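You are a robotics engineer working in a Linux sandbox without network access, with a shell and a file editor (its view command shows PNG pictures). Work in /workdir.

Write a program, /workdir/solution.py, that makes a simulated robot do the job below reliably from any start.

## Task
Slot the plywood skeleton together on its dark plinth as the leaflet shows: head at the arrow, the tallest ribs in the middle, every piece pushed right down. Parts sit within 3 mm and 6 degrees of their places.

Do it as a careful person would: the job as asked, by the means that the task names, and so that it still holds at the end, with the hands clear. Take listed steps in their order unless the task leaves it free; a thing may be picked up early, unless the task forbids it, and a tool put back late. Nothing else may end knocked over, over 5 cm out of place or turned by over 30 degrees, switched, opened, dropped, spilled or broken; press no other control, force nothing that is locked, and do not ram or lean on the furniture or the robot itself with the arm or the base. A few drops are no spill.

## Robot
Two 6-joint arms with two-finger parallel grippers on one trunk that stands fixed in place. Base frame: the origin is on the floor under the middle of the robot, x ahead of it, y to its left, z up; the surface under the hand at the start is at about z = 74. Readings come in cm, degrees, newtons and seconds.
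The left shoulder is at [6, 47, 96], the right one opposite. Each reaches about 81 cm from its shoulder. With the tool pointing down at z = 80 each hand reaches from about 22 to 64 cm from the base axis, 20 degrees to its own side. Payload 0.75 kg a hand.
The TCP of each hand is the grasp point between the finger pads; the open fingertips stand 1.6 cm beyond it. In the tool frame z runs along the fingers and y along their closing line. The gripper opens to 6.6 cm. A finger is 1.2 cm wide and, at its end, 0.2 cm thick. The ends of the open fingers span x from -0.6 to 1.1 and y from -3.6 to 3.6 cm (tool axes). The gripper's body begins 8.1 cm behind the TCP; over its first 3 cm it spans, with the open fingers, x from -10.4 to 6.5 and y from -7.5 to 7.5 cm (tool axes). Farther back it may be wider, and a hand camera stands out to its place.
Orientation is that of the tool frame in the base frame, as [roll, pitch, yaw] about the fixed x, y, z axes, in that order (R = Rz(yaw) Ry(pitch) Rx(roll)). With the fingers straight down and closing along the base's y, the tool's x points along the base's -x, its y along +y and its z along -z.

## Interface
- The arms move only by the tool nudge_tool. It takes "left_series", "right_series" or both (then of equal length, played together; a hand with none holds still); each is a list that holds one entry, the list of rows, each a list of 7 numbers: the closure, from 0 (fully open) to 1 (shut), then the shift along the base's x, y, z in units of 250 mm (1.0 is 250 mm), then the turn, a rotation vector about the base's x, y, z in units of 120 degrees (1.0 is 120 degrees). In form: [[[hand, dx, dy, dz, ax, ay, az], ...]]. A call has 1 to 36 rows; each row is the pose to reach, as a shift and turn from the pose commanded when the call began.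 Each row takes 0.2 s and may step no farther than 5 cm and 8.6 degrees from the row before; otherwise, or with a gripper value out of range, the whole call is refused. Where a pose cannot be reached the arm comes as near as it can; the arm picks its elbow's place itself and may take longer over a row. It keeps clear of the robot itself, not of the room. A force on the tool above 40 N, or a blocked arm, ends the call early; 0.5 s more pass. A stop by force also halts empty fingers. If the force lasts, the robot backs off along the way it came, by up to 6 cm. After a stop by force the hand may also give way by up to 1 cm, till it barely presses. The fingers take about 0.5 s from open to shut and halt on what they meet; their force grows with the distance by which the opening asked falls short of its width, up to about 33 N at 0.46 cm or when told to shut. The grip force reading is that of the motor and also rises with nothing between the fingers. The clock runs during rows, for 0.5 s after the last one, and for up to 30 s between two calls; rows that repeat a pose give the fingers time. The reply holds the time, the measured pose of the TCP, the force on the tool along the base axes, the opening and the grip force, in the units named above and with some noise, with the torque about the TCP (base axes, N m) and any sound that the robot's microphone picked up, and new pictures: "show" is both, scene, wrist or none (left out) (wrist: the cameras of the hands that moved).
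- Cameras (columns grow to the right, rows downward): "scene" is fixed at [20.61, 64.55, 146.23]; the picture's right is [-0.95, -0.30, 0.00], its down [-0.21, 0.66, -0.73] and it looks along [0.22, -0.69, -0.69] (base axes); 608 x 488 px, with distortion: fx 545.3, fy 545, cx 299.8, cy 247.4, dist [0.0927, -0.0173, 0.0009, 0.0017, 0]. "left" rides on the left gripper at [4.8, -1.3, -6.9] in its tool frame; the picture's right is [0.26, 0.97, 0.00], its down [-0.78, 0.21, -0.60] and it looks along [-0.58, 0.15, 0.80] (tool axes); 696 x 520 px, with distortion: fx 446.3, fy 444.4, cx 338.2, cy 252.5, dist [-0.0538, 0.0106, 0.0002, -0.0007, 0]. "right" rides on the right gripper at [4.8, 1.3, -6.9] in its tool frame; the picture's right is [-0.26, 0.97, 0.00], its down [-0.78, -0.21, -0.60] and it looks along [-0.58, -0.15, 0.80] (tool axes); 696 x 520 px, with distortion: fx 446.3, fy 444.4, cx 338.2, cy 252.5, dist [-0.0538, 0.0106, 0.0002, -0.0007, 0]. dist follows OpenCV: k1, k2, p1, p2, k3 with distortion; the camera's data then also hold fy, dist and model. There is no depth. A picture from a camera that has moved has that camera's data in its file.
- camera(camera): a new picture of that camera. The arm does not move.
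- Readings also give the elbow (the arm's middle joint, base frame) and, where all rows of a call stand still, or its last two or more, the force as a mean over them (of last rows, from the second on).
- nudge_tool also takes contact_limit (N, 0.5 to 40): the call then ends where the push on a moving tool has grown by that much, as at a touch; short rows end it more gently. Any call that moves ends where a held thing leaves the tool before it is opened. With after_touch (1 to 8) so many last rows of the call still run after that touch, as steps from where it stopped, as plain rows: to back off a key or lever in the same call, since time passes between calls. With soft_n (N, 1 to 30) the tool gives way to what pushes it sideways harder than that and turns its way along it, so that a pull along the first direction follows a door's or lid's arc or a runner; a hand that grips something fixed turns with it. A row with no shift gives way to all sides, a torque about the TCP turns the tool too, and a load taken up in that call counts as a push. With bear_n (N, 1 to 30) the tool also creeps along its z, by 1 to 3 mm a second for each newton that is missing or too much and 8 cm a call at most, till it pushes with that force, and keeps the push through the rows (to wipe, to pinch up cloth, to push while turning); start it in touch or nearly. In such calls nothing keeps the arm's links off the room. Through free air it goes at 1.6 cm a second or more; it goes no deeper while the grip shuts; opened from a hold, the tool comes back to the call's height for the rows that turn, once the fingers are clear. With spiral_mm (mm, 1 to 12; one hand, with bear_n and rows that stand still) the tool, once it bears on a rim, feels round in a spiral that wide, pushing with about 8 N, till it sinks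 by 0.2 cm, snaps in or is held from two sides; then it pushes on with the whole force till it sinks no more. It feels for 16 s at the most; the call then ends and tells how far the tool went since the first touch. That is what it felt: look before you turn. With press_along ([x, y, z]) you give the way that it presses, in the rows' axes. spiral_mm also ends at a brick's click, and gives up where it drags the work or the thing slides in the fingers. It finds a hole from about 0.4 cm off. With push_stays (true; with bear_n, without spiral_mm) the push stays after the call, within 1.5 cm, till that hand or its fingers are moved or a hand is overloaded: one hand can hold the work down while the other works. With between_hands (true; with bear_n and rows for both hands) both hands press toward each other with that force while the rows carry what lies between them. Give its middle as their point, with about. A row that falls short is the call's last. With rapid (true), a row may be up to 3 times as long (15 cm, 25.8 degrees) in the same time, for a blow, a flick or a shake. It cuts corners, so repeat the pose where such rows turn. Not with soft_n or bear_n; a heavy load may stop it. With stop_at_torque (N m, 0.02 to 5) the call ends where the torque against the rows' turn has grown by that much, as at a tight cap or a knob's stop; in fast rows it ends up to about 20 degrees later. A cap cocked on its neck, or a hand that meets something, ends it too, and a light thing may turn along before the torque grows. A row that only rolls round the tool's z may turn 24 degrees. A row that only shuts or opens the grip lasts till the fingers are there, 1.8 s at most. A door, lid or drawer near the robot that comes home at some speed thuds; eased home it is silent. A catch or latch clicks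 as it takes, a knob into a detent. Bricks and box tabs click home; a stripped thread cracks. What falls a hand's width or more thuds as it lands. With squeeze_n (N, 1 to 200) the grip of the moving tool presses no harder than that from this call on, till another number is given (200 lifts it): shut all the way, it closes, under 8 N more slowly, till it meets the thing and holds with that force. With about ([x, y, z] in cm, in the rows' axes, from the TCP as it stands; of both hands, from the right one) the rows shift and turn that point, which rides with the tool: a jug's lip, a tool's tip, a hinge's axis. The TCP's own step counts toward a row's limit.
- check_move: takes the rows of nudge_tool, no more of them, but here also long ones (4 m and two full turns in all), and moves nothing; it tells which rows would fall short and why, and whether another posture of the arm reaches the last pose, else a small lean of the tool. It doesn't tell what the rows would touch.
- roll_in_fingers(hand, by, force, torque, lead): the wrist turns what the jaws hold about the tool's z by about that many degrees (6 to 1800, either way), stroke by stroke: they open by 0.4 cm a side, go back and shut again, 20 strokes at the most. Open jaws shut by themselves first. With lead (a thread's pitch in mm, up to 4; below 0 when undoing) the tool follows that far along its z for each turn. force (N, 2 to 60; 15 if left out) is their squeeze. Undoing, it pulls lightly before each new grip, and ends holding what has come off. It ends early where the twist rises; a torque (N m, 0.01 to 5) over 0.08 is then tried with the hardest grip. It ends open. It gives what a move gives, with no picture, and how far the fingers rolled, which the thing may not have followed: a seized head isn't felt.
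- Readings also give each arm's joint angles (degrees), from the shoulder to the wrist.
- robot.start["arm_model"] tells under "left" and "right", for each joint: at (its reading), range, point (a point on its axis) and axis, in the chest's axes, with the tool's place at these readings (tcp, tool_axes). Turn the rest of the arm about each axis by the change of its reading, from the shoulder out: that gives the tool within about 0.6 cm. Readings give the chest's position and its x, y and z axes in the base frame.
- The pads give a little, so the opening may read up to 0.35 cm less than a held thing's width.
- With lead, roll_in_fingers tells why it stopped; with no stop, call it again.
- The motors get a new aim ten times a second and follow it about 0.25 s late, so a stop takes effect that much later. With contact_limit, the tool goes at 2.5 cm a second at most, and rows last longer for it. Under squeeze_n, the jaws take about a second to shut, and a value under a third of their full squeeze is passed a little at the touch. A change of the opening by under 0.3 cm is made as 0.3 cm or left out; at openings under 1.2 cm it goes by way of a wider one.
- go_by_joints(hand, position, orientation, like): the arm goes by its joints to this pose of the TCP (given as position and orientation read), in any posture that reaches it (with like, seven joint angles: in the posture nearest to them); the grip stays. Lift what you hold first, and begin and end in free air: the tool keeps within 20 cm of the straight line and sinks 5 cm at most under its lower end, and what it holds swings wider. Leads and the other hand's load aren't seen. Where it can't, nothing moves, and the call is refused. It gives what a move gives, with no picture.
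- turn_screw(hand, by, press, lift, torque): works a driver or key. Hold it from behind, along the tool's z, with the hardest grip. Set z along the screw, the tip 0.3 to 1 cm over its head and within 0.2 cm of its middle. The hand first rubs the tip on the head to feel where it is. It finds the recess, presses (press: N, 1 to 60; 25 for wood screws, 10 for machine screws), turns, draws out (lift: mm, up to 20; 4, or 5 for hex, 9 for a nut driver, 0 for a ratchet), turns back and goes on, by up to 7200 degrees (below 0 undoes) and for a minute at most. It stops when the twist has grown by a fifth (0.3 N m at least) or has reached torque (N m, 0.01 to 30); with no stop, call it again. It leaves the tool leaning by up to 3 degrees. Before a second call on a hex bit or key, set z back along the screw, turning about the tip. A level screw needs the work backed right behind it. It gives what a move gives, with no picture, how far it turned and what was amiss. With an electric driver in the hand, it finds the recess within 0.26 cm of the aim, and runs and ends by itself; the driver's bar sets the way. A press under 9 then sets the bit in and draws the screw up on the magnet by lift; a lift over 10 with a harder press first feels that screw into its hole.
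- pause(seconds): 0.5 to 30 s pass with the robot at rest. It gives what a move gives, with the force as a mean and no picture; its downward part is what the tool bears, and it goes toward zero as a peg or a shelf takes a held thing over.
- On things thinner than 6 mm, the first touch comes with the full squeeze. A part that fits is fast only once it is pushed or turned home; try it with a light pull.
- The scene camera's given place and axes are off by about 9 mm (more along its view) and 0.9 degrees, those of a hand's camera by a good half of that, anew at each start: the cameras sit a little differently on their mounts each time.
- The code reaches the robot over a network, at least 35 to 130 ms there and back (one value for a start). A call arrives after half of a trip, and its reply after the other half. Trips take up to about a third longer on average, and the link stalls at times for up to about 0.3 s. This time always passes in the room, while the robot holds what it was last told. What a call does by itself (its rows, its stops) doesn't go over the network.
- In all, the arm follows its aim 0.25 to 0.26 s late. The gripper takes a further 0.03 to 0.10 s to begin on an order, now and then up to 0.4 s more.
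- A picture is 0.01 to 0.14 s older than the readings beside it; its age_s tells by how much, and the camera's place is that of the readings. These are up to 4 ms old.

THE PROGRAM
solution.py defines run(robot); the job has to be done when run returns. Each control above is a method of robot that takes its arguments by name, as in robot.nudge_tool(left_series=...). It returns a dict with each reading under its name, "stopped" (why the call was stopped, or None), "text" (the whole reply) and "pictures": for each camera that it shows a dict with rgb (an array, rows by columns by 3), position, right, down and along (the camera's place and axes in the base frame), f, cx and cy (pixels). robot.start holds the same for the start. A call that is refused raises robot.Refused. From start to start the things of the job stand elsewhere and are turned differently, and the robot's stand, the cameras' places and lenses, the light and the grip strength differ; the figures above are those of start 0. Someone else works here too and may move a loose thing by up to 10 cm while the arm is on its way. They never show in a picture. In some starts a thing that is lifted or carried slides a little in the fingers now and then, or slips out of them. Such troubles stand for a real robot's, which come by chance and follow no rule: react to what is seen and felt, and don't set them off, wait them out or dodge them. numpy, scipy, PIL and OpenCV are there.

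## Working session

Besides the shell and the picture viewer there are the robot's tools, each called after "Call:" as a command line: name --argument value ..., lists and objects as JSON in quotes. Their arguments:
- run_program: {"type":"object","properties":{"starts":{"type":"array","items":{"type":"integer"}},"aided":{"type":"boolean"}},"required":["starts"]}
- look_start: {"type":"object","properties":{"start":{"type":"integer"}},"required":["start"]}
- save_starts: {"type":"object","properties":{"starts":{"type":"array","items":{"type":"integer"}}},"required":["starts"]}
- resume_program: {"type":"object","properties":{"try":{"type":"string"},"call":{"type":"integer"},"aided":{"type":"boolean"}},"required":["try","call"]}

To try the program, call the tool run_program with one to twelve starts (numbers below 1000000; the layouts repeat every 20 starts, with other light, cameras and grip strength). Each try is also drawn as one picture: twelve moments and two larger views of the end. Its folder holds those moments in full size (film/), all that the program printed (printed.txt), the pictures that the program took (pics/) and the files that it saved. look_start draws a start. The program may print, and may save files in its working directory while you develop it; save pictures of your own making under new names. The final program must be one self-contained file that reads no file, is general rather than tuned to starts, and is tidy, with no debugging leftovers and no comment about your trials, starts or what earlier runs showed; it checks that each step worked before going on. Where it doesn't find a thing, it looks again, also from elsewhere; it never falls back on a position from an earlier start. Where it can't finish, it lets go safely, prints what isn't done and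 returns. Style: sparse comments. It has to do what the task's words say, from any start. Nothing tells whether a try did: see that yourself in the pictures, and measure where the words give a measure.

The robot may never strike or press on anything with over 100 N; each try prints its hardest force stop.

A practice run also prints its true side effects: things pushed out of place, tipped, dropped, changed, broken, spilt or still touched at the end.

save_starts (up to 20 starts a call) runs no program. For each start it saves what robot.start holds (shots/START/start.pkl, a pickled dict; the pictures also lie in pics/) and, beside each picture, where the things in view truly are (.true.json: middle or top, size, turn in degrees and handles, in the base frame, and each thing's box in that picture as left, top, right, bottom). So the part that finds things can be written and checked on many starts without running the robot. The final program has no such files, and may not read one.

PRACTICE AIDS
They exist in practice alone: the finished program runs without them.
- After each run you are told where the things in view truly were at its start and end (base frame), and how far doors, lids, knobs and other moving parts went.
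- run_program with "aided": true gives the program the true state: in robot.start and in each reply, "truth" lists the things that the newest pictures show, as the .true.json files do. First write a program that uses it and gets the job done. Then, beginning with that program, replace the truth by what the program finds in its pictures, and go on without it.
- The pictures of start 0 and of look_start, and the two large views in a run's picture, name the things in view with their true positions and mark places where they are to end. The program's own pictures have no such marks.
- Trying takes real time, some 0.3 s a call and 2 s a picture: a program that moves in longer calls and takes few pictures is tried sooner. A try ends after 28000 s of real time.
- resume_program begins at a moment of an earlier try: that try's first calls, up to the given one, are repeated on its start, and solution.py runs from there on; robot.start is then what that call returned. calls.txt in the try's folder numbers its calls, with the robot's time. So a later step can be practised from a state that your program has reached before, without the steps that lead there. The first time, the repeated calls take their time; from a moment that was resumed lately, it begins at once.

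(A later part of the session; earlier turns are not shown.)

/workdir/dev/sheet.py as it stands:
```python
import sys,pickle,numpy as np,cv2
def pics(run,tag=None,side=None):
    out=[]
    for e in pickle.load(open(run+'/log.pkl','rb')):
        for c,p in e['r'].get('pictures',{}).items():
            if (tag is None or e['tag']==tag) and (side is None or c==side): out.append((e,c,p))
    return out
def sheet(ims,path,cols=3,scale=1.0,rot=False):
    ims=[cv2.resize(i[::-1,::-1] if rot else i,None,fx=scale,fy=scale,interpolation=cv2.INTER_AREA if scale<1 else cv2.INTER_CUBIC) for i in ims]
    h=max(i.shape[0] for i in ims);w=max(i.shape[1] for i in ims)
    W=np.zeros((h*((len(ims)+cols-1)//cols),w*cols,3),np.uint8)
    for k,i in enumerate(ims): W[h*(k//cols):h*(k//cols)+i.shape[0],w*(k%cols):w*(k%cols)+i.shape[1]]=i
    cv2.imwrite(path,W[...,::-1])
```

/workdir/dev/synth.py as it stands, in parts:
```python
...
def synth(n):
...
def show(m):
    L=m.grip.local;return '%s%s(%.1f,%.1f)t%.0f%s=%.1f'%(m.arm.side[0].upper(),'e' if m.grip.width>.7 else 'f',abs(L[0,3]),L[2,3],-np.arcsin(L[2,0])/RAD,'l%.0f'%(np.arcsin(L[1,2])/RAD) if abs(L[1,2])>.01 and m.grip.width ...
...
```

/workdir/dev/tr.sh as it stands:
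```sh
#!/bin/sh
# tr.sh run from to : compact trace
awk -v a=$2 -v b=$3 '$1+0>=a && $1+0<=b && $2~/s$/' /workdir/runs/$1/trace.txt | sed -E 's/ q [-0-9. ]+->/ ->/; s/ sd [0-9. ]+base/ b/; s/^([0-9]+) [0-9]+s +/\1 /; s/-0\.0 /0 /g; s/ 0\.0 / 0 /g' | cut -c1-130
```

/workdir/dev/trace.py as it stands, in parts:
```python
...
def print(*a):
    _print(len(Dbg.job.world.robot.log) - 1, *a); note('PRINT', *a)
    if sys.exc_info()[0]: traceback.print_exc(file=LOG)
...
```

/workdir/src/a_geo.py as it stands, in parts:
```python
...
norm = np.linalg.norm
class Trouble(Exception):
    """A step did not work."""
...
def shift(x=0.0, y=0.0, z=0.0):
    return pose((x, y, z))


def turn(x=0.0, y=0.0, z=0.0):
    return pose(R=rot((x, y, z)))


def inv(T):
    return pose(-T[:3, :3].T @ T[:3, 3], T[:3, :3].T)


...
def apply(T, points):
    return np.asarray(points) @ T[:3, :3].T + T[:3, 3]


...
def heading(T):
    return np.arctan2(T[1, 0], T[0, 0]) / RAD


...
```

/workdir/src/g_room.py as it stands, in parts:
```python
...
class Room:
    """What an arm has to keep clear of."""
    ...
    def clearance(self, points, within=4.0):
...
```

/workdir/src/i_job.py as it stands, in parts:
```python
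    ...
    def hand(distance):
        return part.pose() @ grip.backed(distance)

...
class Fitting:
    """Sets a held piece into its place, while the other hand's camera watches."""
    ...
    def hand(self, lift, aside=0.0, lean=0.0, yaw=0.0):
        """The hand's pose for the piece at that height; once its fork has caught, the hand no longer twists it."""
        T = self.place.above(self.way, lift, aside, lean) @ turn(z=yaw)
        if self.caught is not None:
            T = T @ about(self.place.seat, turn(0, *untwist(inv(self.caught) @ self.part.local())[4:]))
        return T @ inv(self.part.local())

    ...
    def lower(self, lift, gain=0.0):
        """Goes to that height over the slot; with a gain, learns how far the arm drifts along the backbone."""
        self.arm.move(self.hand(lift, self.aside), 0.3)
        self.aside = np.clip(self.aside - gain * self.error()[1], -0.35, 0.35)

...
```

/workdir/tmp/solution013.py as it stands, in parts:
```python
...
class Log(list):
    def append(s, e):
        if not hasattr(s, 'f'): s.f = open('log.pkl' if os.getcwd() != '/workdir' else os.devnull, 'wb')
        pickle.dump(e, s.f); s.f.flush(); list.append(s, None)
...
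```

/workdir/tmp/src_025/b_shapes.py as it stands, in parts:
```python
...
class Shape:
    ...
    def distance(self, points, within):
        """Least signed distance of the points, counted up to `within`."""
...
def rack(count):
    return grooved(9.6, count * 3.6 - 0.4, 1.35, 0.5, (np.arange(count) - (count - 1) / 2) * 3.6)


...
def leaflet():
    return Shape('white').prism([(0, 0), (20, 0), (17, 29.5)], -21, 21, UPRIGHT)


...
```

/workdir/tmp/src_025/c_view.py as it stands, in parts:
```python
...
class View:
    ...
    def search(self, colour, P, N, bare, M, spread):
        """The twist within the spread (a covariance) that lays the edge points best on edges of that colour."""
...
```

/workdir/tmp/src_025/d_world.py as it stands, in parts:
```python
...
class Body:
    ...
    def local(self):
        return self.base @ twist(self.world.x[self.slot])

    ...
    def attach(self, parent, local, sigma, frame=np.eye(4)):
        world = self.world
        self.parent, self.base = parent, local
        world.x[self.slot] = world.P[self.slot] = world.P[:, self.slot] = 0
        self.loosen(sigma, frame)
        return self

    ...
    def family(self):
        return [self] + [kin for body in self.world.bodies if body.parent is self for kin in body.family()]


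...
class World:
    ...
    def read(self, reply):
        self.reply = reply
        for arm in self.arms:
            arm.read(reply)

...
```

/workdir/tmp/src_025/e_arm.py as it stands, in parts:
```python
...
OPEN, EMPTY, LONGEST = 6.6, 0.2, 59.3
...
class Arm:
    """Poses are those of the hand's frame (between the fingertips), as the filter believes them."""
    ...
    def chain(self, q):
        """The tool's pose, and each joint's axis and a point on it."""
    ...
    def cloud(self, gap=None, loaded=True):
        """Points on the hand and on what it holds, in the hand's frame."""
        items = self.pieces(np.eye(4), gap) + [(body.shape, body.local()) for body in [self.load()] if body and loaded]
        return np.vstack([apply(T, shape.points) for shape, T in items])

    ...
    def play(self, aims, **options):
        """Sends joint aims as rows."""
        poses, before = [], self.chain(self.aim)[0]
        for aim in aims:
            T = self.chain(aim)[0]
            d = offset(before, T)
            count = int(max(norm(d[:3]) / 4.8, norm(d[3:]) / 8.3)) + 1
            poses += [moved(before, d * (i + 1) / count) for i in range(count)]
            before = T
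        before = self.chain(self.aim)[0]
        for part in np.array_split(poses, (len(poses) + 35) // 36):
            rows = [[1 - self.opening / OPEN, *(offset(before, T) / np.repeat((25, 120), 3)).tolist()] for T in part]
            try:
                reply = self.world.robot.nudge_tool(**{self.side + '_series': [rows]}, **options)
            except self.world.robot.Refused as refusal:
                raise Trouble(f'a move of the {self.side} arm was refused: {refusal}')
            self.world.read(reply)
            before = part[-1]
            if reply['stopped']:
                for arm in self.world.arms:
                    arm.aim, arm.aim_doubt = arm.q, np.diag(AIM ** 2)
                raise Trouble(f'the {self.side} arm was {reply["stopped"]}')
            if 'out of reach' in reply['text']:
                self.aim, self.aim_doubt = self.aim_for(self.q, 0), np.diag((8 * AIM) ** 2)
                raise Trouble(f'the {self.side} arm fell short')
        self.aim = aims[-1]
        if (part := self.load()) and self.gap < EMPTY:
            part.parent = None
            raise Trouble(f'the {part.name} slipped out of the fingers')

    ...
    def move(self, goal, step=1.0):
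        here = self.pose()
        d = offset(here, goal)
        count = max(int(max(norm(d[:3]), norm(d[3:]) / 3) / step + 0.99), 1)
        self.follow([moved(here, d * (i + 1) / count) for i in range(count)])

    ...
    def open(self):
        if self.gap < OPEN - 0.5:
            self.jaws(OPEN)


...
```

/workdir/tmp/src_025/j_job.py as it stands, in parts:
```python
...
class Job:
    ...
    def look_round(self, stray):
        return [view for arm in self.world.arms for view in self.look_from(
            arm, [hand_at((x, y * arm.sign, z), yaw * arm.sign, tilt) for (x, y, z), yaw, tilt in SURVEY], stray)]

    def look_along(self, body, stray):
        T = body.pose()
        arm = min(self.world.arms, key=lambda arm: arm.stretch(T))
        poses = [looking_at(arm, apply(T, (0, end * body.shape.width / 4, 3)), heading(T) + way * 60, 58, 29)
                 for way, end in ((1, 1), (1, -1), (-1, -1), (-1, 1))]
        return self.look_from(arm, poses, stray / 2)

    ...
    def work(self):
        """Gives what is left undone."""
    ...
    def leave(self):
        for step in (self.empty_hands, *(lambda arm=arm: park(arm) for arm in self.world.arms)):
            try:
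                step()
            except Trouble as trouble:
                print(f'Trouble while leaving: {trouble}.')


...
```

View /workdir/tmp/a.png

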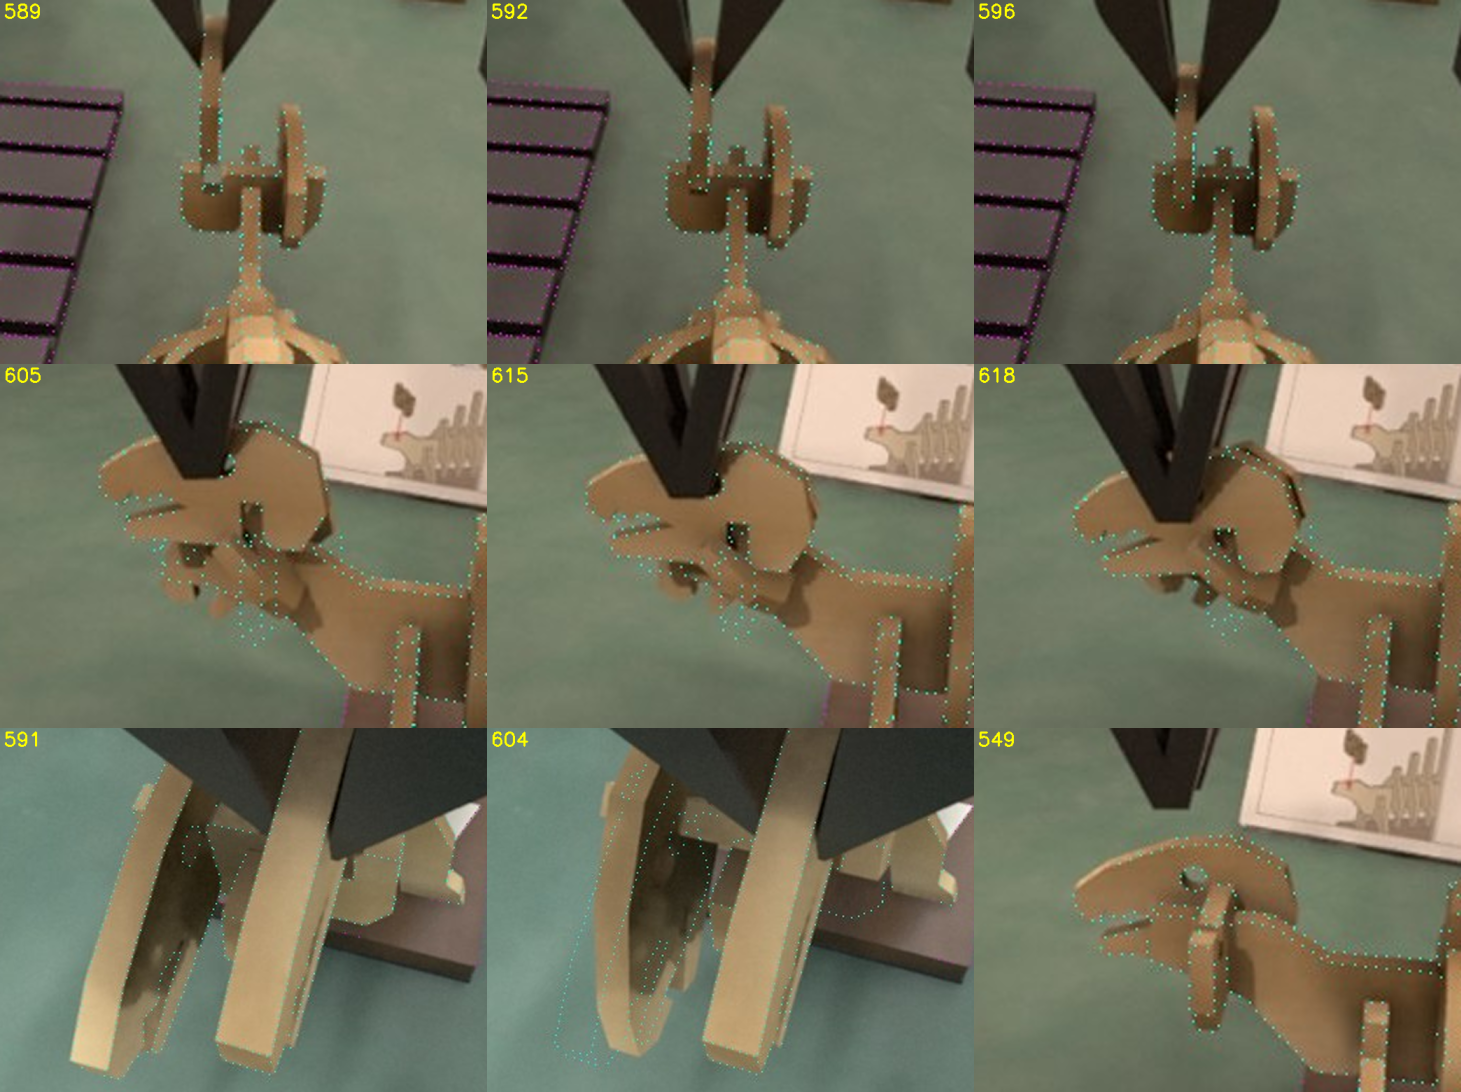

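```bash
cd /workdir && dev/tr.sh 031_start77 125 175 | cut -c1-200; cat dev/trace.py; cat dev/dump.py
```

```text
125 gap 1.27 0 0.0 0.1 |0 0.1 -0.0
125 PUT plinth -1.0 0.0
126 mv12 lag -1.5 0.5 -0.8 -> -1.7 0.4 42.1 |-0.1 0.2 0.1
127 vantage yaw 13 dip 28 dist 29 of 16
128 see l 9--86 err -2.4 1.2 40.5 |0.1 0.6 0.7 b 43.39 1.21 -93.8
129 see r 98898 err -2.3 0.9 40.2 |0.3 0.6 0.5 b 43.39 1.24 -93.8
130 mv1 lag -0.7 0.6 -2.1 -> -0.8 0.7 30.4 |0.2 0.1 -0.1
131 see l 9--96 err -0.6 0.7 30.2 |0.1 0.1 0 b 43.38 1.23 -93.8
132 see r 98898 err -0.8 1.2 30.0 |0.2 0 0.1 b 43.37 1.21 -93.8
133 mv1 lag -0.7 1.5 -1.7 -> -1.0 1.6 30.3 |0.2 0.2 0.2
134 mv1 lag -0.6 0.9 -1.5 -> -0.8 1.0 30.5 |0.1 0.1 -0.1
135 mv1 lag -0.4 0.7 -1.1 -> -0.5 0.8 30.9 |0.1 0 -0.2
136 mv1 lag -0.3 0.6 -0.9 -> -0.3 0.7 31.1 |0.1 0 -0.1
137 mv1 lag -0.4 0.6 -0.7 -> -0.5 0.7 31.3 |0.2 0.1 0.3
138 mv5 lag -0.6 0.1 -2.5 -> -0.9 0.3 14.9 |0.2 0.3 -0.0
139 see r 98899 err -1.0 -0.2 14.8 |0.2 0.4 -0.2 b 43.40 1.21 -93.8
140 mv1 lag -0.7 1.1 -4.4 -> -1.0 1.3 12.1 |0.4 0.3 -0.2
141 mv2 lag 1.6 -0.9 4.2 -> 2.1 -1.3 19.7 |-0.2 -0.3 -0.3
142 mv2 lag -0.2 -0.3 -1.8 -> -0.2 -0.4 13.2 |-0.1 0.1 -0.3
143 mv5 lag 0 0.8 -1.2 -> -0.2 1.2 -0.2 |0.3 0.2 -0.1
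144 see r 98999 err 0.2 0.5 0.2 |0.8 -0.2 0.2 b 43.38 1.22 -93.7
145 mv2 lag 0.2 -0.9 2.8 -> 0.6 -1.0 -0.2 |-0.1 -0.8 0.2
148 see r 97899 err 0.2 -0.5 0 |0.2 -0.4 0 b 43.37 1.20 -93.9
148 PICK tallest rib L w1.4(0.0,8.9)t15 c1.3
151 see l 98998898
156 gap 1.27 -0.9 0 0.8 |0 -0.2 -0.0
156 PUT plinth 1.0 0.0
157 PRINT Trouble: the left arm finds no free way.
157 STOW
158 PUT rack 0 10.8
159 mv18 lag -0.4 0.9 -0.2 -> -0.2 -2.3 23.9 |-10.3 -0.1 0.1
160 vantage yaw 45 dip 42 dist 34 of 16
161 see l 8---9-7 err -0.9 -1.3 22.6 |-10.1 -0.5 0 b 27.33 -11.54 -1.7
162 see r 99999-9 err -1.0 -1.2 22.5 |-10.0 -0.4 -0.1 b 27.34 -11.57 -1.7
163 mv1 lag 0.2 1.3 0.2 -> 0.3 -1.6 13.7 |-10.1 -0.1 -0.3
164 see l 9-8-8-8 err 0.2 -2.1 13.7 |-10.2 -0.1 -0.2 b 27.34 -11.55 -1.7
165 see r 99989-9 err 0.3 -2.3 13.6 |-10.1 0 -0.3 b 27.33 -11.54 -1.7
166 mv5 lag 0.4 -1.3 2.1 -> 0.9 2.1 6.8 |-10.4 -0.3 -0.1
167 see r 99999-9 err 0.6 0.5 6.9 |-11.7 -0.2 -0.3 b 27.32 -11.55 -1.6
168 mv14 lag 1.0 -0.7 0.1 -> 1.3 0 -0.3 |-0.2 -0.1 -0.2
169 see r 99999-8 err 0.9 -0.5 -0.2 |-0.3 0 0.1 b 27.33 -11.57 -1.7
170 mv1 lag 1.0 -1.6 2.4 -> 1.5 -2.3 -0.6 |-0.5 -0.2 0.1
173 see r 99999-9 err 1.2 -0.3 -0.4 |0.0 -0.1 -0.1 b 27.32 -11.55 -1.7
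173 STOCK


# ---- dev tracing
LOG = open('trace.txt', 'w', buffering=1) if os.getcwd() != '/workdir' else open('/workdir/tmp/trace.txt', 'w', buffering=1)
SEE = 'see' if os.getcwd() != '/workdir' else '/workdir/tmp/see'
os.makedirs(SEE, exist_ok=True)
_sf = open('states.pkl' if os.getcwd() != '/workdir' else os.devnull, 'wb')
class Dbg: move = None; n = 0; job = None; skip = 0; tries = []; hook = None; last = 0
def F(v, k=2): return ' '.join('%.*f' % (k, x) for x in np.ravel(v))
def E6(e): return F(e[:3] * 10, 1) + ' |' + F(e[3:], 1)
def note(*a):
    w = Dbg.job.world
    LOG.write(' '.join(map(str, ('%d %.0fs' % (len(w.robot.log) - 1, w.reply['time_s']), *a))) + '\n')
_print = print
def print(*a):
    _print(len(Dbg.job.world.robot.log) - 1, *a); note('PRINT', *a)
    if sys.exc_info()[0]: traceback.print_exc(file=LOG)
def _overlay(world, view, point=None):
    scene = world.known(); world.draw(view, scene); C = inv(view.arm.camera.pose())
    im = (255 * (view.rgb / 255.) ** .75).astype(np.uint8)
    for i, b in enumerate(scene):
        M = C @ b.pose(); P = view.samples(b.shape, M, i, 5)[0]
        for x, y in np.round(view.pixels(apply(M, P))).astype(int): im[y, x] = (0, 255, 255) if b.shape.colour == 'wood' else (255, 0, 255)
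    return im[::-1, ::-1, ::-1]
def wrap(cls, name=None):
    def deco(f):
        if name is None: old = globals()[cls]; globals()[cls] = lambda *a, **k: f(old, *a, **k)
        else: old = getattr(cls, name); setattr(cls, name, lambda *a, **k: f(old, *a, **k))
    return deco
AB = lambda n: {'tallest rib': 'A', 'tall rib': 'B', 'short rib': 'C', 'shortest rib': 'D'}.get(n, n[0])
def show(m):
    L = m.grip.held
    return '%s %s w%.1f(%.1f,%.1f)t%.0f c%.1f' % (m.part.name, m.arm.side[0].upper(), m.grip.width, L[0, 3], L[2, 3], -np.arcsin(L[2, 0]) / RAD, m.cost)
def _doubt(w, part, base, seat):
    H = adjoint(shift(*-seat)) @ w.relative(part, base); return np.sqrt(np.diag(H @ w.P @ H.T))
@wrap(Job, '__init__')
def _(old, job, robot):
    Dbg.job = job; old(job, robot)
    if RESUME:
        S = [s for s in read_states(RESUME[0]) if s['n'] == RESUME[1] and s['tag'] != 'see'][0]
        _restore(job, S, robot.now); Dbg.skip = 2 * (S['tag'] == 'plan')
@wrap('see')
def _(old, arm, base, *more):
    job = Dbg.job; _dump(job, _sf, 'see'); s = old(arm, base, *more); m = Dbg.move; n = len(job.world.robot.log) - 1
    cv2.imwrite('%s/%04d.jpg' % (SEE, n), _overlay(job.world, arm.view), [1, 88])
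    e = ''
    if m and m.place and base is m.place.base and (m.part.root() is base or m.part.parent is m.arm): e = ' err ' + E6(m.place.error(m.part)) + (' sunk %.1f' % (10 * (inv(m.place.pose()) @ base.pose() @ m.place.nominal)[2, 3]) if m.place.overhangs else '') + ' sd ' + F(_doubt(job.world, m.part, base, m.place.seat)[:3] * 10, 1) + ' base ' + F(base.local()[:2, 3]) + ' %.1f' % heading(base.local())
    note(' see', arm.side[0], ''.join('-' if v is None else 'X' if v == 0 else str(min(int(v * 10), 9)) for v in s.values()) + e)
    return s
@wrap('pick')
def _(old, m, *a):
    Dbg.move = None; note('PICK', show(m)); old(m, *a); note(' gap %.2f' % m.arm.gap, E6(untwist(m.part.local() @ m.grip.held)))
    if Dbg.hook: Dbg.hook(m)
@wrap('plan')
def _(old, *a): Dbg.move = None; _dump(Dbg.job, _sf, 'plan'); return old(*a)
@wrap(Job, 'put_back')
def _(old, job):
    if Dbg.skip: Dbg.skip -= 1; return
    Dbg.move = None
    if any(a.load() for a in job.world.arms) or Dbg.last != len(job.world.robot.log): _dump(job, _sf, 'stow'); note('STOW')
    Dbg.last = len(job.world.robot.log); old(job)
@wrap(Job, 'take_stock')
def _(old, job, stray):
    if Dbg.skip: Dbg.skip -= 1; return
    Dbg.move = None; _dump(job, _sf, 'stock'); note('STOCK'); old(job, stray)
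    note(' racks', [''.join(AB(p.name) + ('' if p.name[:2] != 'sk' else '+-'[int((job.plinth.pose()[:3, 1] @ p.pose()[:3, 0]) < 0)]) for p in sorted((p for p in job.parts if p.parent is r), key=lambda p: abs(p.pose()[1, 3] - job.plinth.pose()[1, 3]))) for r in job.racks], [a.mount_found for a in job.world.arms])
@wrap('name_parts')
def _(old, world, views, racks, parts):
    _dump(Dbg.job, _sf, 'name'); votes, table = old(world, views, racks, parts); names = np.array([p.name for p in parts])
    r, c = linear_sum_assignment(-votes.T); base = votes.T[r, c].sum(); m = []
    for g, k in zip(r, c):
        V = votes.copy(); V[names == names[k], g] = -999; a, b = linear_sum_assignment(-V.T); m.append(base - V.T[a, b].sum())
    note(' names views', len(views), 'margin', np.sort(m)[:3].astype(int), 'least', np.sort(votes.T[r, c])[:3].astype(int))
@wrap(Job, 'check')
def _(old, job, views):
    _dump(job, _sf, 'check'); f = old(job, views); P = [p for p in job.places if p.part]
    if P:
        E = np.array([untwist(about(-p.seat, inv(job.plinth.pose() @ p.nominal) @ p.part.pose())) for p in P]); note('CHECK faults', [p.name for p in f], 'worst', E6(abs(E).max(0)), 'at', abs(E).argmax(0))
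        for i, v in enumerate(recalled(job.world, views)): cv2.imwrite('%s/%04d.jpg' % (SEE, 9000 + i), _overlay(job.world, v), [1, 88])
    return f
@wrap(Fitting, 'run')
def _(old, f):
    m = Dbg.move = f.move; note('PUT', m.place.base.name, F(m.place.nominal[:2, 3], 1)); Dbg.tries.append([AB(m.part.name), 0]); old(f)
@wrap(Fitting, 'hover')
def _(old, f): Dbg.tries[-1][1] += 1; old(f)
@wrap(Fitting, 'lower')
def _(old, f, lift, *a):
    if lift == 1.75 and f.error()[2] < 1.6: Dbg.tries[-1][0] += "'"
    old(f, lift, *a)
@wrap('find_at')
def _(old, world, views, part, *a):
    r = old(world, views, part, *a); note(' find_at', part.name, r); return r
@wrap(Arm, 'glide')
def _(old, arm, path, *a, **k):
    ways = old(arm, path, *a, **k); m = Dbg.move
    if m and m.place and m.arm is arm and m.part.parent is arm:
        note('  mv%d lag %s q %s -> %s' % (len(path), F(offset(arm.hand(path[-1])[0], arm.pose())[:3] * 10, 1), F(arm.q - path[-1], 1), E6(m.place.error(m.part))))
    return ways
@wrap('take_vantage')
def _(old, arm, poses):
    r = old(arm, poses)
    if not r: note(' vantage none of', len(poses)); return r
    C = r[0] @ arm.camera.local(); d = (C @ turn(z=-90) @ turn(y=7))[:3, 2]; m = Dbg.move
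    note(' vantage yaw %.0f dip %.0f dist %.0f of %d' % (np.arctan2(d[1], d[0]) / RAD, -np.arcsin(d[2]) / RAD, norm(C[:3, 3] - m.place.pose()[:3, 3]) if m else 0, len(poses))); return r
_run = run
def run(robot):
    t = time.time(); now = robot.start
    robot = Recorder(robot, *(REPLAY or (RESUME and (f'/workdir/runs/{RESUME[0]}/log.pkl', RESUME[1]))))
    if RESUME:
        for e in robot.old[1:]: robot.log.append(e)
        robot.now = next(e[2] for e in robot.old[::-1] if 'left_position' in e[2])
    try: _run(robot)
    except Exception: _print(traceback.format_exc().splitlines()[-1]); traceback.print_exc(file=LOG)
    finally: _print('real %.0f cpu %.0f' % (time.time() - t, time.process_time()), ' '.join('%s%d' % tuple(x) for x in Dbg.tries))
import sys
REPLAY = RESUME = ()

ARMSTATE = ('aim', 'aim_doubt', 'opening', 'mount_found', 'q')
def _every(job): w = job.world; return w.bodies + [w.table] + w.arms + [a.camera for a in w.arms]
def _dump(job, f, tag):
    w = job.world; every = _every(job); m = Dbg.move
    pickle.dump(dict(n=len(w.robot.log) - 1, tag=tag, x=w.x, P=w.P if tag != 'see' else w.P.astype(np.float32),
                     links=[(None if b.parent is None else every.index(b.parent), b.base, len(getattr(b.shape, 'grooves', []))) for b in w.bodies],
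                     seated=[None if p.part is None else w.bodies.index(p.part) for p in job.places], arms=[{k: getattr(a, k) for k in ARMSTATE} for a in w.arms],
                     move=m and (w.bodies.index(m.part), m.arm.side)), f); f.flush()
def read_states(run):
    out = []
    with open(f'/workdir/runs/{run}/states.pkl', 'rb') as f:
        try:
            while True: out.append(pickle.load(f))
        except EOFError: return out
def _restore(job, S, reply):
    w = job.world; every = _every(job)
    for b, (par, base, g) in zip(w.bodies, S['links']):
        b.parent, b.base = None if par is None else every[par], base
        if b.name == 'rack': b.shape = rack(g)
    for a, d in zip(w.arms, S['arms']): a.__dict__.update(d)
    w.read(reply)
    w.x = S['x'].copy(); P = S['P'].astype(float); e, V = np.linalg.eigh((P + P.T) / 2); w.P = (V * np.maximum(e, 0)) @ V.T
    for p, i in zip(job.places, S['seated']): p.part = None if i is None else w.bodies[i]
    job.held = S['move'] and w.bodies[S['move'][0]]
```

```bash
cd /workdir && cat dev/synth.py; cat dev/lib.py; cat dev/rec.py
```

```text
exec(open('/workdir/dev/lib.py').read())
import json
ORDER=[['pair of legs','shortest rib','tall rib','short rib','skull half','shortest rib','tail bone','tallest rib'],['pair of legs','neck crosspiece','tallest rib','tail bone','short rib','tall rib','skull half']]
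def synth(n):
    class Rb: start=pickle.load(open(f'/workdir/shots/{n}/start.pkl','rb'))
    w=World(Rb);T={}
    for f in glob.glob(f'/workdir/shots/{n}/pics/*.true.json'):
        d=json.load(open(f))
        for t in (d if isinstance(d,list) else d.get('things',d.get('truth'))): T[(t['name'],tuple(t['centre']))]=t
    T=list(T.values());get=lambda n:[t for t in T if t['name']==n];Z=np.full(6,.01)
    on=lambda t,yaw:shift(*t['centre'][:2])@turn(z=yaw)
    t=get('dark plinth')[0];pl=w.add('plinth',plinth()).attach(w.table,on(t,t['yaw']),Z)
    t=get('backbone')[0];ho=w.add('holder',holder()).attach(w.table,on(t,t['yaw'])@shift(-1.2),Z);parts=[w.add('backbone',SHAPES['backbone']).attach(ho,shift(z=1.2),Z)]
    w.add('leaflet',leaflet()).attach(w.table,ho.local()@shift(0,4.5)@turn(z=90),Z)
    racks=[]
    for t,names,s in zip(sorted(get('pair of legs'),key=lambda t:-t['centre'][1]),ORDER,(1,-1)):
        r=w.add('rack',rack(len(names))).attach(w.table,on(t,t['yaw']+90)@shift(0,s*(len(names)-1)*1.8),Z);racks.append(r)
        for nm,y in zip(names,r.shape.grooves[::s]): parts.append(w.add(nm,SHAPES[nm]).attach(r,shift(1.15*(nm=='skull half'),y,.5),Z))
    for a in w.arms: w.look(a,Rb.start['pictures'][a.side])
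    return w,pl,racks,parts
def show(m):
    L=m.grip.local;return '%s%s(%.1f,%.1f)t%.0f%s=%.1f'%(m.arm.side[0].upper(),'e' if m.grip.width>.7 else 'f',abs(L[0,3]),L[2,3],-np.arcsin(L[2,0])/RAD,'l%.0f'%(np.arcsin(L[1,2])/RAD) if abs(L[1,2])>.01 and m.grip.width<.7 else '',m.cost)
if __name__=='__main__':
  for n in map(int,sys.argv[1:]):
    w,pl,racks,parts=synth(n);out=[];t0=time.time()
    for step in leaflet_steps(pl):
        while free:=[p for p in step if not p.part]:
            cand=[p for p in parts if p.name==free[0].name and p.root() is not pl]
            try: ms=plan(w,cand,free,racks)
            except Trouble as e: out.append('FAIL');m=Move(None,cand[0],None,free[0],None,0)
            else: out.append('>'.join(map(show,ms)));m=ms[-1]
            m.place.part=m.part.attach(pl,m.place.nominal,np.full(6,.01))
    print(n,'%.0fs'%(time.time()-t0),' '.join(out[2:]).replace('(0.0,','(').replace('f(','('),flush=True)
import glob,pickle,sys,time
exec(''.join(open(f).read() for f in sorted(glob.glob('/workdir/src/[a-y]_*.py'))),globals())
sys.path.insert(0,'/workdir/dev')
from sheet import sheet
np.set_printoptions(precision=2,suppress=True,linewidth=170)
def overlay(world,view,scale=1.0,crop=None,bodies=None,gamma=.75):
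    scene=world.known();world.draw(view,scene);C=inv(view.arm.camera.pose())
    im=cv2.resize((255*(view.rgb/255.)**gamma).astype(np.uint8),None,fx=scale,fy=scale,interpolation=cv2.INTER_CUBIC if scale>1 else cv2.INTER_AREA);U=[]
    for i,b in enumerate(scene):
        M=C@b.pose();P=view.samples(b.shape,M,i,3/min(scale,1))[0];u=view.pixels(apply(M,P))
        for x,y in np.round((u+.5)*scale-.5).astype(int): im[y,x]=(0,255,255) if b.shape.colour=='wood' else (255,0,255)
        if crop is not None and b in crop:U.append(u*scale)
    if U and len(np.vstack(U)):
        U=np.vstack(U);a=np.maximum(U.min(0)-30,0).astype(int);b=(U.max(0)+30).astype(int);im=im[a[1]:b[1],a[0]:b[0]]
    return np.ascontiguousarray(im[::-1,::-1])
exec(open('/workdir/dev/rec.py').read(),globals())
def load(run): return [(n,k,_unpack(r)) for n,k,r in read_log(f'/workdir/runs/{run}/log.pkl')]


# ---- dev only
import pickle, time, os, traceback
np.set_printoptions(precision=2, suppress=True, linewidth=170)
def _pack(r):
    r = dict(r)
    r['pictures'] = {k: dict(p, rgb=cv2.imencode('.png', p['rgb'], [cv2.IMWRITE_PNG_COMPRESSION, 1])[1]) for k, p in r.get('pictures', {}).items()}
    return r
def _unpack(r):
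    r = dict(r)
    r['pictures'] = {k: dict(p, rgb=cv2.imdecode(p['rgb'], 1)) for k, p in r.get('pictures', {}).items()}
    return r
def read_log(path):
    out = []
    with open(path, 'rb') as f:
        try:
            while True:
                x = pickle.load(f); out += x if isinstance(x, list) else [x]
        except EOFError: return out
class Log(list):
    def append(s, e):
        if not hasattr(s, 'f'): s.f = open('log.pkl' if os.getcwd() != '/workdir' else os.devnull, 'wb')
        pickle.dump(e, s.f); s.f.flush(); list.append(s, None)
class Recorder:
    def __init__(s, robot, replay=None, upto=None):
        s.robot, s.log, s.old = robot, Log(), []
        s.Refused = getattr(robot, 'Refused', KeyError)
        if replay:
            s.old = read_log(replay)[:None if upto is None else upto + 1]
        s.start = _unpack(s.old[0][2]) if s.old else robot.start
        s.log.append(('start', {}, _pack(s.start)))
    def __getattr__(s, name):
        def call(**kw):
            n = len(s.log)
            if n < len(s.old):
                if s.old[n][0] != name or set(s.old[n][1]) != set(kw): raise SystemExit('replay differs at %d: %s %s' % (n, name, list(kw)))
                s.log.append(s.old[n]); return _unpack(s.old[n][2])
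            if s.robot is None: raise SystemExit('replay ended')
            r = getattr(s.robot, name)(**kw); s.log.append((name, kw, _pack(r))); return r
        return call
    def save(s): pass
```

```bash
cd /workdir && cat > tmp/jumps.py <<'EOF'
import glob,re,sys,numpy as np,collections
rows=[]
for f in sorted(glob.glob('runs/02[2-6]_*/trace.txt')+glob.glob('runs/03*/trace.txt')):
    name=None;last=None;van=None;put=False;arm=None
    for l in open(f):
        t=l.split()
        if len(t)<3: continue
        if t[2]=='PICK': m=re.search(r'PICK (.*) ([LR]) w([\d.]+)',l);name=m[1];arm=m[2].lower();w=float(m[3]);put=False
        elif t[2]=='PUT': put=t[3]=='plinth';last=None
        elif t[2]=='vantage' and t[3]=='yaw': van=(float(t[4]),float(t[6]),float(t[8]))
        elif t[2].startswith('mv') and '->' in l: last=np.array(l.split('->')[1].replace('|',' ').split(),float)
        elif t[2]=='see' and put and 'err' in l:
            e=np.array(l.split('err')[1].replace('|',' ').split()[:6],float);b=float(t[-1]);sd=np.array(l.split(' sd ')[1].split()[:3],float)
            if t[3]!=arm and last is not None and last[2]<19 and last[2]>12 and name not in('pair of legs',):
                n=b+(90 if name in('skull half','backbone') else 0)
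                off=abs(np.cos((van[0]-n)*np.pi/180))*np.cos(van[1]*np.pi/180)
                rows.append((name,w,off,van,e-last,sd,f[5:-10],t[0]))
            last=None
by=collections.defaultdict(list)
for r in rows: by[(r[0] if 'rib' not in r[0] else 'rib',r[1]>.7,int(min(r[2],.6)/.2))].append(r)
np.set_printoptions(precision=1,suppress=True,linewidth=200)
for k in sorted(by):
    D=np.array([r[4] for r in by[k]]);print(k,len(D),'p90',np.percentile(abs(D),90,axis=0),'max',abs(D).max(0),'sd',np.mean([r[5] for r in by[k]],0))
for r in rows:
    if abs(r[4][:3]).max()>3 or abs(r[4][3:]).max()>4: print(r[6],r[7],r[0],r[1],'%.2f'%r[2],r[3],r[4])
EOF
python tmp/jumps.py
```

```text
('backbone', False, 2) 43 p90 [0.6 0.6 0.8 0.2 0.1 0.2] max [1.9 1.1 2.2 0.5 1.3 0.4] sd [0.1 0.2 0.2]
('neck crosspiece', False, 0) 2 p90 [0.4 0.4 0.4 0.3 0.1 0.1] max [0.4 0.4 0.4 0.3 0.1 0.1] sd [0.7 0.2 0.4]
('neck crosspiece', False, 1) 5 p90 [0.6 0.3 0.5 0.3 0.2 0.4] max [0.8 0.3 0.5 0.3 0.3 0.5] sd [0.8 0.3 0.5]
('neck crosspiece', False, 2) 20 p90 [0.7 0.6 0.9 0.3 0.3 0.3] max [1.9 1.5 1.3 0.4 0.4 0.4] sd [1.2 0.8 0.5]
('neck crosspiece', True, 1) 4 p90 [0.5 0.6 0.5 0.4 0.4 0.3] max [0.5 0.6 0.5 0.5 0.4 0.4] sd [0.7 0.2 0.5]
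('neck crosspiece', True, 2) 5 p90 [0.9 2.4 1.6 0.4 0.1 0.3] max [1.  3.6 2.3 0.5 0.1 0.3] sd [1.4 1.  0.7]
('rib', False, 0) 4 p90 [0.4 0.6 0.4 0.4 0.5 0.8] max [0.5 0.7 0.4 0.4 0.6 0.9] sd [0.8 0.3 0.5]
('rib', False, 1) 32 p90 [0.5 0.8 0.9 0.8 2.  0.9] max [1.4 3.  1.5 1.  5.4 1.2] sd [0.9 0.4 0.6]
('rib', False, 2) 86 p90 [0.6 1.  0.7 0.9 0.6 0.6] max [1.6 3.  3.3 1.7 5.5 1.1] sd [0.4 0.6 0.5]
('rib', True, 0) 11 p90 [0.5 0.9 0.5 0.2 0.3 0.3] max [0.8 2.5 0.8 0.3 0.3 0.4] sd [0.6 0.2 0.4]
('rib', True, 1) 80 p90 [0.6 0.5 0.7 0.2 0.4 0.4] max [1.1 1.3 2.8 0.3 1.  0.6] sd [0.6 0.3 0.4]
('rib', True, 2) 113 p90 [0.5 0.8 0.9 0.3 0.3 0.5] max [1.6 1.9 2.3 1.5 0.7 2. ] sd [0.5 0.4 0.4]
('skull half', False, 0) 17 p90 [1.8 0.5 2.2 0.9 0.8 0.8] max [4.4 1.4 7.  1.8 9.8 1.2] sd [1.4 0.2 0.8]
('skull half', False, 1) 16 p90 [1.1 0.5 0.9 0.2 0.4 0.3] max [2.2 0.9 1.  0.3 0.6 0.4] sd [0.8 0.5 0.5]
('skull half', False, 2) 43 p90 [0.8 0.8 1.3 0.4 0.4 0.3] max [2.5 1.3 5.5 0.9 1.1 1.2] sd [0.5 0.6 0.4]
('tail bone', False, 0) 21 p90 [0.7 0.5 0.6 0.4 0.7 0.5] max [2.3 0.7 1.3 0.7 0.7 0.8] sd [0.9 0.2 0.5]
('tail bone', False, 1) 18 p90 [0.5 0.3 0.7 0.4 0.6 0.2] max [1.3 0.4 1.  0.5 0.9 0.3] sd [0.9 0.4 0.5]
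('tail bone', False, 2) 32 p90 [0.5 0.4 0.7 0.5 0.4 0.3] max [1.  0.4 1.7 0.6 0.4 0.5] sd [1.  0.7 0.5]
023_start21 523 neck crosspiece 5.0 0.47 (-29.0, 28.0, 22.0) [-0.7 -3.6  2.3  0.  -0.1  0.2]
024_start27 396 shortest rib 0.6 0.36 (18.0, 28.0, 33.0) [-0.3  0.2  0.3 -0.8  4.3  1.1]
024_start27 759 skull half 0.6 0.60 (41.0, 28.0, 27.0) [ 0.5 -1.2 -5.5 -0.4  0.  -0.2]
024_start29 347 shortest rib 0.6 0.82 (103.0, 28.0, 22.0) [-1.6  3.   2.4  0.1 -5.5  1.1]
024_start41 335 shortest rib 0.6 0.33 (-19.0, 28.0, 33.0) [-0.1 -0.1  0.1  1.   5.4 -0.7]
031_start78 329 shortest rib 0.6 0.81 (106.0, 28.0, 25.0) [ 0.5 -0.3  3.3 -0.5 -0.4  0.4]
031_start79 596 skull half 0.6 0.02 (99.0, 42.0, 35.0) [ 4.4 -0.2  7.   0.1 -9.8  1.2]
```

```bash
cd /workdir && cat > tmp/lay.py <<'EOF'
exec(open('/workdir/dev/synth.py').read().split("if __name__")[0])
for n in range(20):
    w,pl,racks,parts=synth(n);ho=parts[0].parent
    f=lambda b:'%5.1f %5.1f %5.0f'%(*b.local()[:2,3],heading(b.local()))
    e=[apply(r.local(),(0,-s*r.shape.width/2,0)) for r,s in zip(racks,(1,-1))]
    print(n,'pl',f(pl),'| ho',f(ho),'| L',f(racks[0]),'| R',f(racks[1]),'| ends',e[0][:2],e[1][:2], 'rel ho %.1f %.1f'%tuple(ho.local()[:2,3]-pl.local()[:2,3]))
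EOF
python tmp/lay.py
```

```text
0 pl  47.2  -5.7   -96 | ho  59.1  -7.1   -88 | L  32.7  13.6     1 | R  32.4 -20.3    -4 | ends [32.93 -0.6 ] [33.31 -7.9 ] rel ho 11.9 -1.4
1 pl  42.8  -9.0   -87 | ho  53.9  -3.2   -95 | L  27.9   6.9    -2 | R  28.4 -23.8     0 | ends [27.44 -7.3 ] [ 28.4 -11.4] rel ho 11.1 5.8
2 pl  51.9  -4.1   -89 | ho  63.1  -7.3   -83 | L  36.8   6.1     0 | R  38.4 -23.0     4 | ends [36.8 -8.1] [ 37.49 -10.6 ] rel ho 11.2 -3.2
3 pl  41.6   5.8   -86 | ho  58.2   9.0   -99 | L  28.0  26.8     2 | R  26.5 -13.9     0 | ends [28.46 12.6 ] [26.5 -1.5] rel ho 16.6 3.2
4 pl  48.8  11.8   -94 | ho  58.8   9.0   -90 | L  34.4  31.6    -2 | R  34.1  -8.1     3 | ends [33.94 17.4 ] [33.42  4.3 ] rel ho 10.0 -2.8
5 pl  43.5  -4.3   -87 | ho  55.5   1.1   -88 | L  39.8  23.7    20 | R  27.5 -17.2    -5 | ends [44.65 10.4 ] [28.54 -4.81] rel ho 12.0 5.4
6 pl  48.3  -4.2   -85 | ho  59.1  -1.9   -84 | L  34.6  13.0    -5 | R  32.4 -20.3    -4 | ends [33.36 -1.19] [33.31 -7.9 ] rel ho 10.8 2.3
7 pl  42.2   5.4   -97 | ho  55.7  13.8  -104 | L  28.3  24.2     0 | R  26.8 -13.8    -3 | ends [28.3 10. ] [27.48 -1.4 ] rel ho 13.5 8.4
8 pl  43.3   5.8   -97 | ho  56.3   6.0   -87 | L  27.2  24.7    -3 | R  27.9  -7.0     5 | ends [26.42 10.5 ] [26.86  5.39] rel ho 13.0 0.2
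9 pl  47.5 -13.7   -99 | ho  58.8 -11.0   -90 | L  33.6  10.5    -1 | R  31.8 -20.6    -1 | ends [33.37 -3.7 ] [32.03 -8.2 ] rel ho 11.3 2.7
10 pl  48.8  -6.3   -95 | ho  60.1 -11.1   -93 | L  33.3   4.2    -4 | R  34.5 -31.3    -2 | ends [ 32.29 -10.  ] [ 34.96 -18.9 ] rel ho 11.3 -4.8
11 pl  48.1 -12.0   -82 | ho  59.6  -3.2   -82 | L  32.7   7.2     1 | R  33.2 -22.9    -8 | ends [32.93 -7.  ] [ 34.92 -10.62] rel ho 11.5 8.8
12 pl  42.1   0.5   -83 | ho  54.9   4.8   -85 | L  28.4  13.4    -1 | R  27.3 -19.0     1 | ends [28.17 -0.8 ] [27.07 -6.6 ] rel ho 12.8 4.3
13 pl  48.2   7.3   -98 | ho  59.3   8.8   -92 | L  31.8  18.8     1 | R  31.9 -10.3    -2 | ends [32.03  4.6 ] [32.36  2.1 ] rel ho 11.1 1.5
14 pl  47.9  -4.1   -90 | ho  58.7   6.6   -96 | L  34.6  18.3    -2 | R  34.4 -21.3     0 | ends [34.14  4.1 ] [34.4 -8.9] rel ho 10.8 10.7
15 pl  47.5  -8.0   -93 | ho  60.1  -9.5   -96 | L  33.8   7.2     5 | R  33.9 -22.6     2 | ends [35.04 -6.99] [ 33.44 -10.2 ] rel ho 12.6 -1.5
16 pl  42.6  -4.6  -100 | ho  54.5   1.3   -97 | L  27.2  19.0     3 | R  27.4 -15.6    -4 | ends [27.98  4.8 ] [28.31 -3.2 ] rel ho 11.9 5.9
17 pl  43.9   1.1   -94 | ho  55.8   8.0   -91 | L  29.4  19.6     6 | R  27.7 -11.5    -2 | ends [30.87  5.51] [28.16  0.9 ] rel ho 11.9 6.9
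18 pl  47.5   2.0   -98 | ho  59.4   4.5   -93 | L  32.2  21.1     0 | R  32.0 -10.4    -1 | ends [32.2  6.9] [32.23  2.  ] rel ho 11.9 2.5
19 pl  42.2  -6.1   -82 | ho  56.3  -7.2  -102 | L  27.9   7.3     4 | R  27.6 -30.7     3 | ends [28.91 -6.9 ] [ 26.92 -18.3 ] rel ho 14.1 -1.1
```

```bash
cd /workdir && cat > dev/kin.py <<'EOF'
# kinematic dry run on perturbed layouts: kin.py seed [seed...]; layout = seed % 20
exec(open('/workdir/dev/synth.py').read().split("if __name__")[0])
import traceback,os
def layout(seed):
    rnd=np.random.default_rng(seed);w0,pl,racks,parts=synth(seed%20);ho=parts[0].parent
    while True:
        common=shift(rnd.uniform(-1.5,2),rnd.uniform(-3,3))
        Ts=[common@shift(*rnd.uniform(-1,1,2)*(1,2.5))@b.local()@turn(z=rnd.uniform(-4,4)) for b in (pl,ho,*racks)]
        if seed<20: Ts=[b.local() for b in (pl,ho,*racks)];break
        B=(pl,ho,*racks)
        if all(B[i].shape.distance(apply(inv(Ts[i])@Ts[j],np.r_[B[j].shape.points,[p for f,_ in B[j].shape.faces for p in f]]),2)>1.5 for i in range(4) for j in range(4) if i!=j) and min(T[0,3] for T in Ts)>26: break
    job=Job(w0.robot);w=job.world;Z=np.full(6,.01)
    for b,T,n in zip((job.plinth,job.holder,*job.racks),Ts,(0,0,8,7)):
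        if n: b.shape=rack(n)
        b.attach(w.table,T,Z)
    job.leaflet.attach(w.table,Ts[1]@shift(0,4.5)@turn(z=90),Z)
    for p in parts:
        q=next(q for q in job.parts if q.name==p.name and not q.parent)
        q.attach(job.holder if p.name=='backbone' else job.racks[racks.index(p.parent)],p.local(),Z)
    for a in w.arms: w.x[a.errors.start:a.errors.start+6]=rnd.normal(0,1.5,6)
    return job
class K: low=9;log=[];what='';moves=0;lowat=''
def _glide(arm,path):
    K.moves+=1
    if len(path) and K.free:
        room=Room(arm);cloud=arm.cloud();c=min(room.clearance(apply(arm.hand(q)[0],cloud),1) for q in path[1:-1] or path)
        if c<K.low: K.low,K.lowat=c,K.what
    for q in path:
        s,wr=arm.chain(q)[2][[1,4]]
        if norm(wr-s)>60.2: raise Trouble('fell short')
    arm.q=arm.aim=path[-1];return np.zeros(6)
Arm.glide=_glide;Arm.learn_aim=lambda *a:None;K.free=False
_travel=travel
def travel(arm,goal):
    K.free=True
    try:_travel(arm,goal)
    finally:K.free=False
def _jaws(arm,opening,squeeze=200): arm.opening=float(np.clip(opening,0,OPEN));arm.gap=arm.opening or K.width
Arm.jaws=_jaws
World.look=lambda w,arm,picture=None,old=World.look: old(w,arm,picture) if picture else arm.view
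def see(arm,base,part,*a): return {b:.9 for b in base.family()+[part]}
_pick=pick
def pick(m): K.width=m.grip.width;K.what=m.part.name+' '+show(m);K.log.append(show(m));_pick(m)
def _mortise(f): f.arm.move(f.hand(0.5,0.3,5));f.arm.move(f.hand(0));return True
Fitting.into_mortise=_mortise
def _stock(job,stray):
    K.what='stock';job.look_round(stray)
    for b in job.racks[::-1]: job.look_along(b,stray)
Job.take_stock=_stock;Job.check=lambda *a:[]
_tv=take_vantage
def take_vantage(arm,poses):
    r=_tv(arm,poses)
    if not r: K.log.append('NOVANTAGE(%d)'%len(poses))
    return r
_print=print
def print(*a):
    K.log.append('\n    !! %s @ %s <%s>\n    '%(a[0],K.what,'/'.join(f.name for f in traceback.extract_tb(sys.exc_info()[2])[1:])))
if __name__=='__main__':
  TRIES=3
  for seed in map(int,sys.argv[1:]):
    t0=time.time();K.log=[];K.low=9;job=layout(seed);undone=job.work();job.leave()
    bad=undone or any('!!' in x or 'NOV' in x for x in K.log)
    _print(seed,'%.0fs'%(time.time()-t0),'FAIL' if undone else 'ok','picks',sum('=' in x and '!!' not in x for x in K.log),'low %.2f %s'%(K.low,K.lowat),' '.join(x for x in K.log if '!!' in x or 'NOV' in x or os.environ.get('V')),flush=True)
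EOF
(OMP_NUM_THREADS=1 python dev/kin.py 10 30 50 > tmp/k1.txt 2>&1 &); OMP_NUM_THREADS=1 python dev/kin.py 17 37 57; sleep 5; cat tmp/k1.txt
```

```text
17 27s ok picks 18 low 0.65 pair of legs Rf(0.0,4.2)t20=0.5 
37 23s ok picks 18 low 0.47 tallest rib Le(0.0,8.9)t20=0.4 
57 25s ok picks 19 low 0.67 pair of legs Lf(0.0,4.2)t10=0.3 
10 29s ok picks 20 low 0.61 tallest rib Re(0.0,8.9)t20=0.4 
    !! Trouble: the right arm finds no free way. @ short rib Re(0.0,6.4)t20=1.6 <build/run/hover/travel/travel>
    
30 30s ok picks 20 low 0.65 pair of legs Lf(0.0,4.2)t25=0.6 
    !! Trouble: the right arm finds no free way. @ tall rib Re(0.0,7.1)t15=1.2 <build/run/arrive/travel/travel>
    
```

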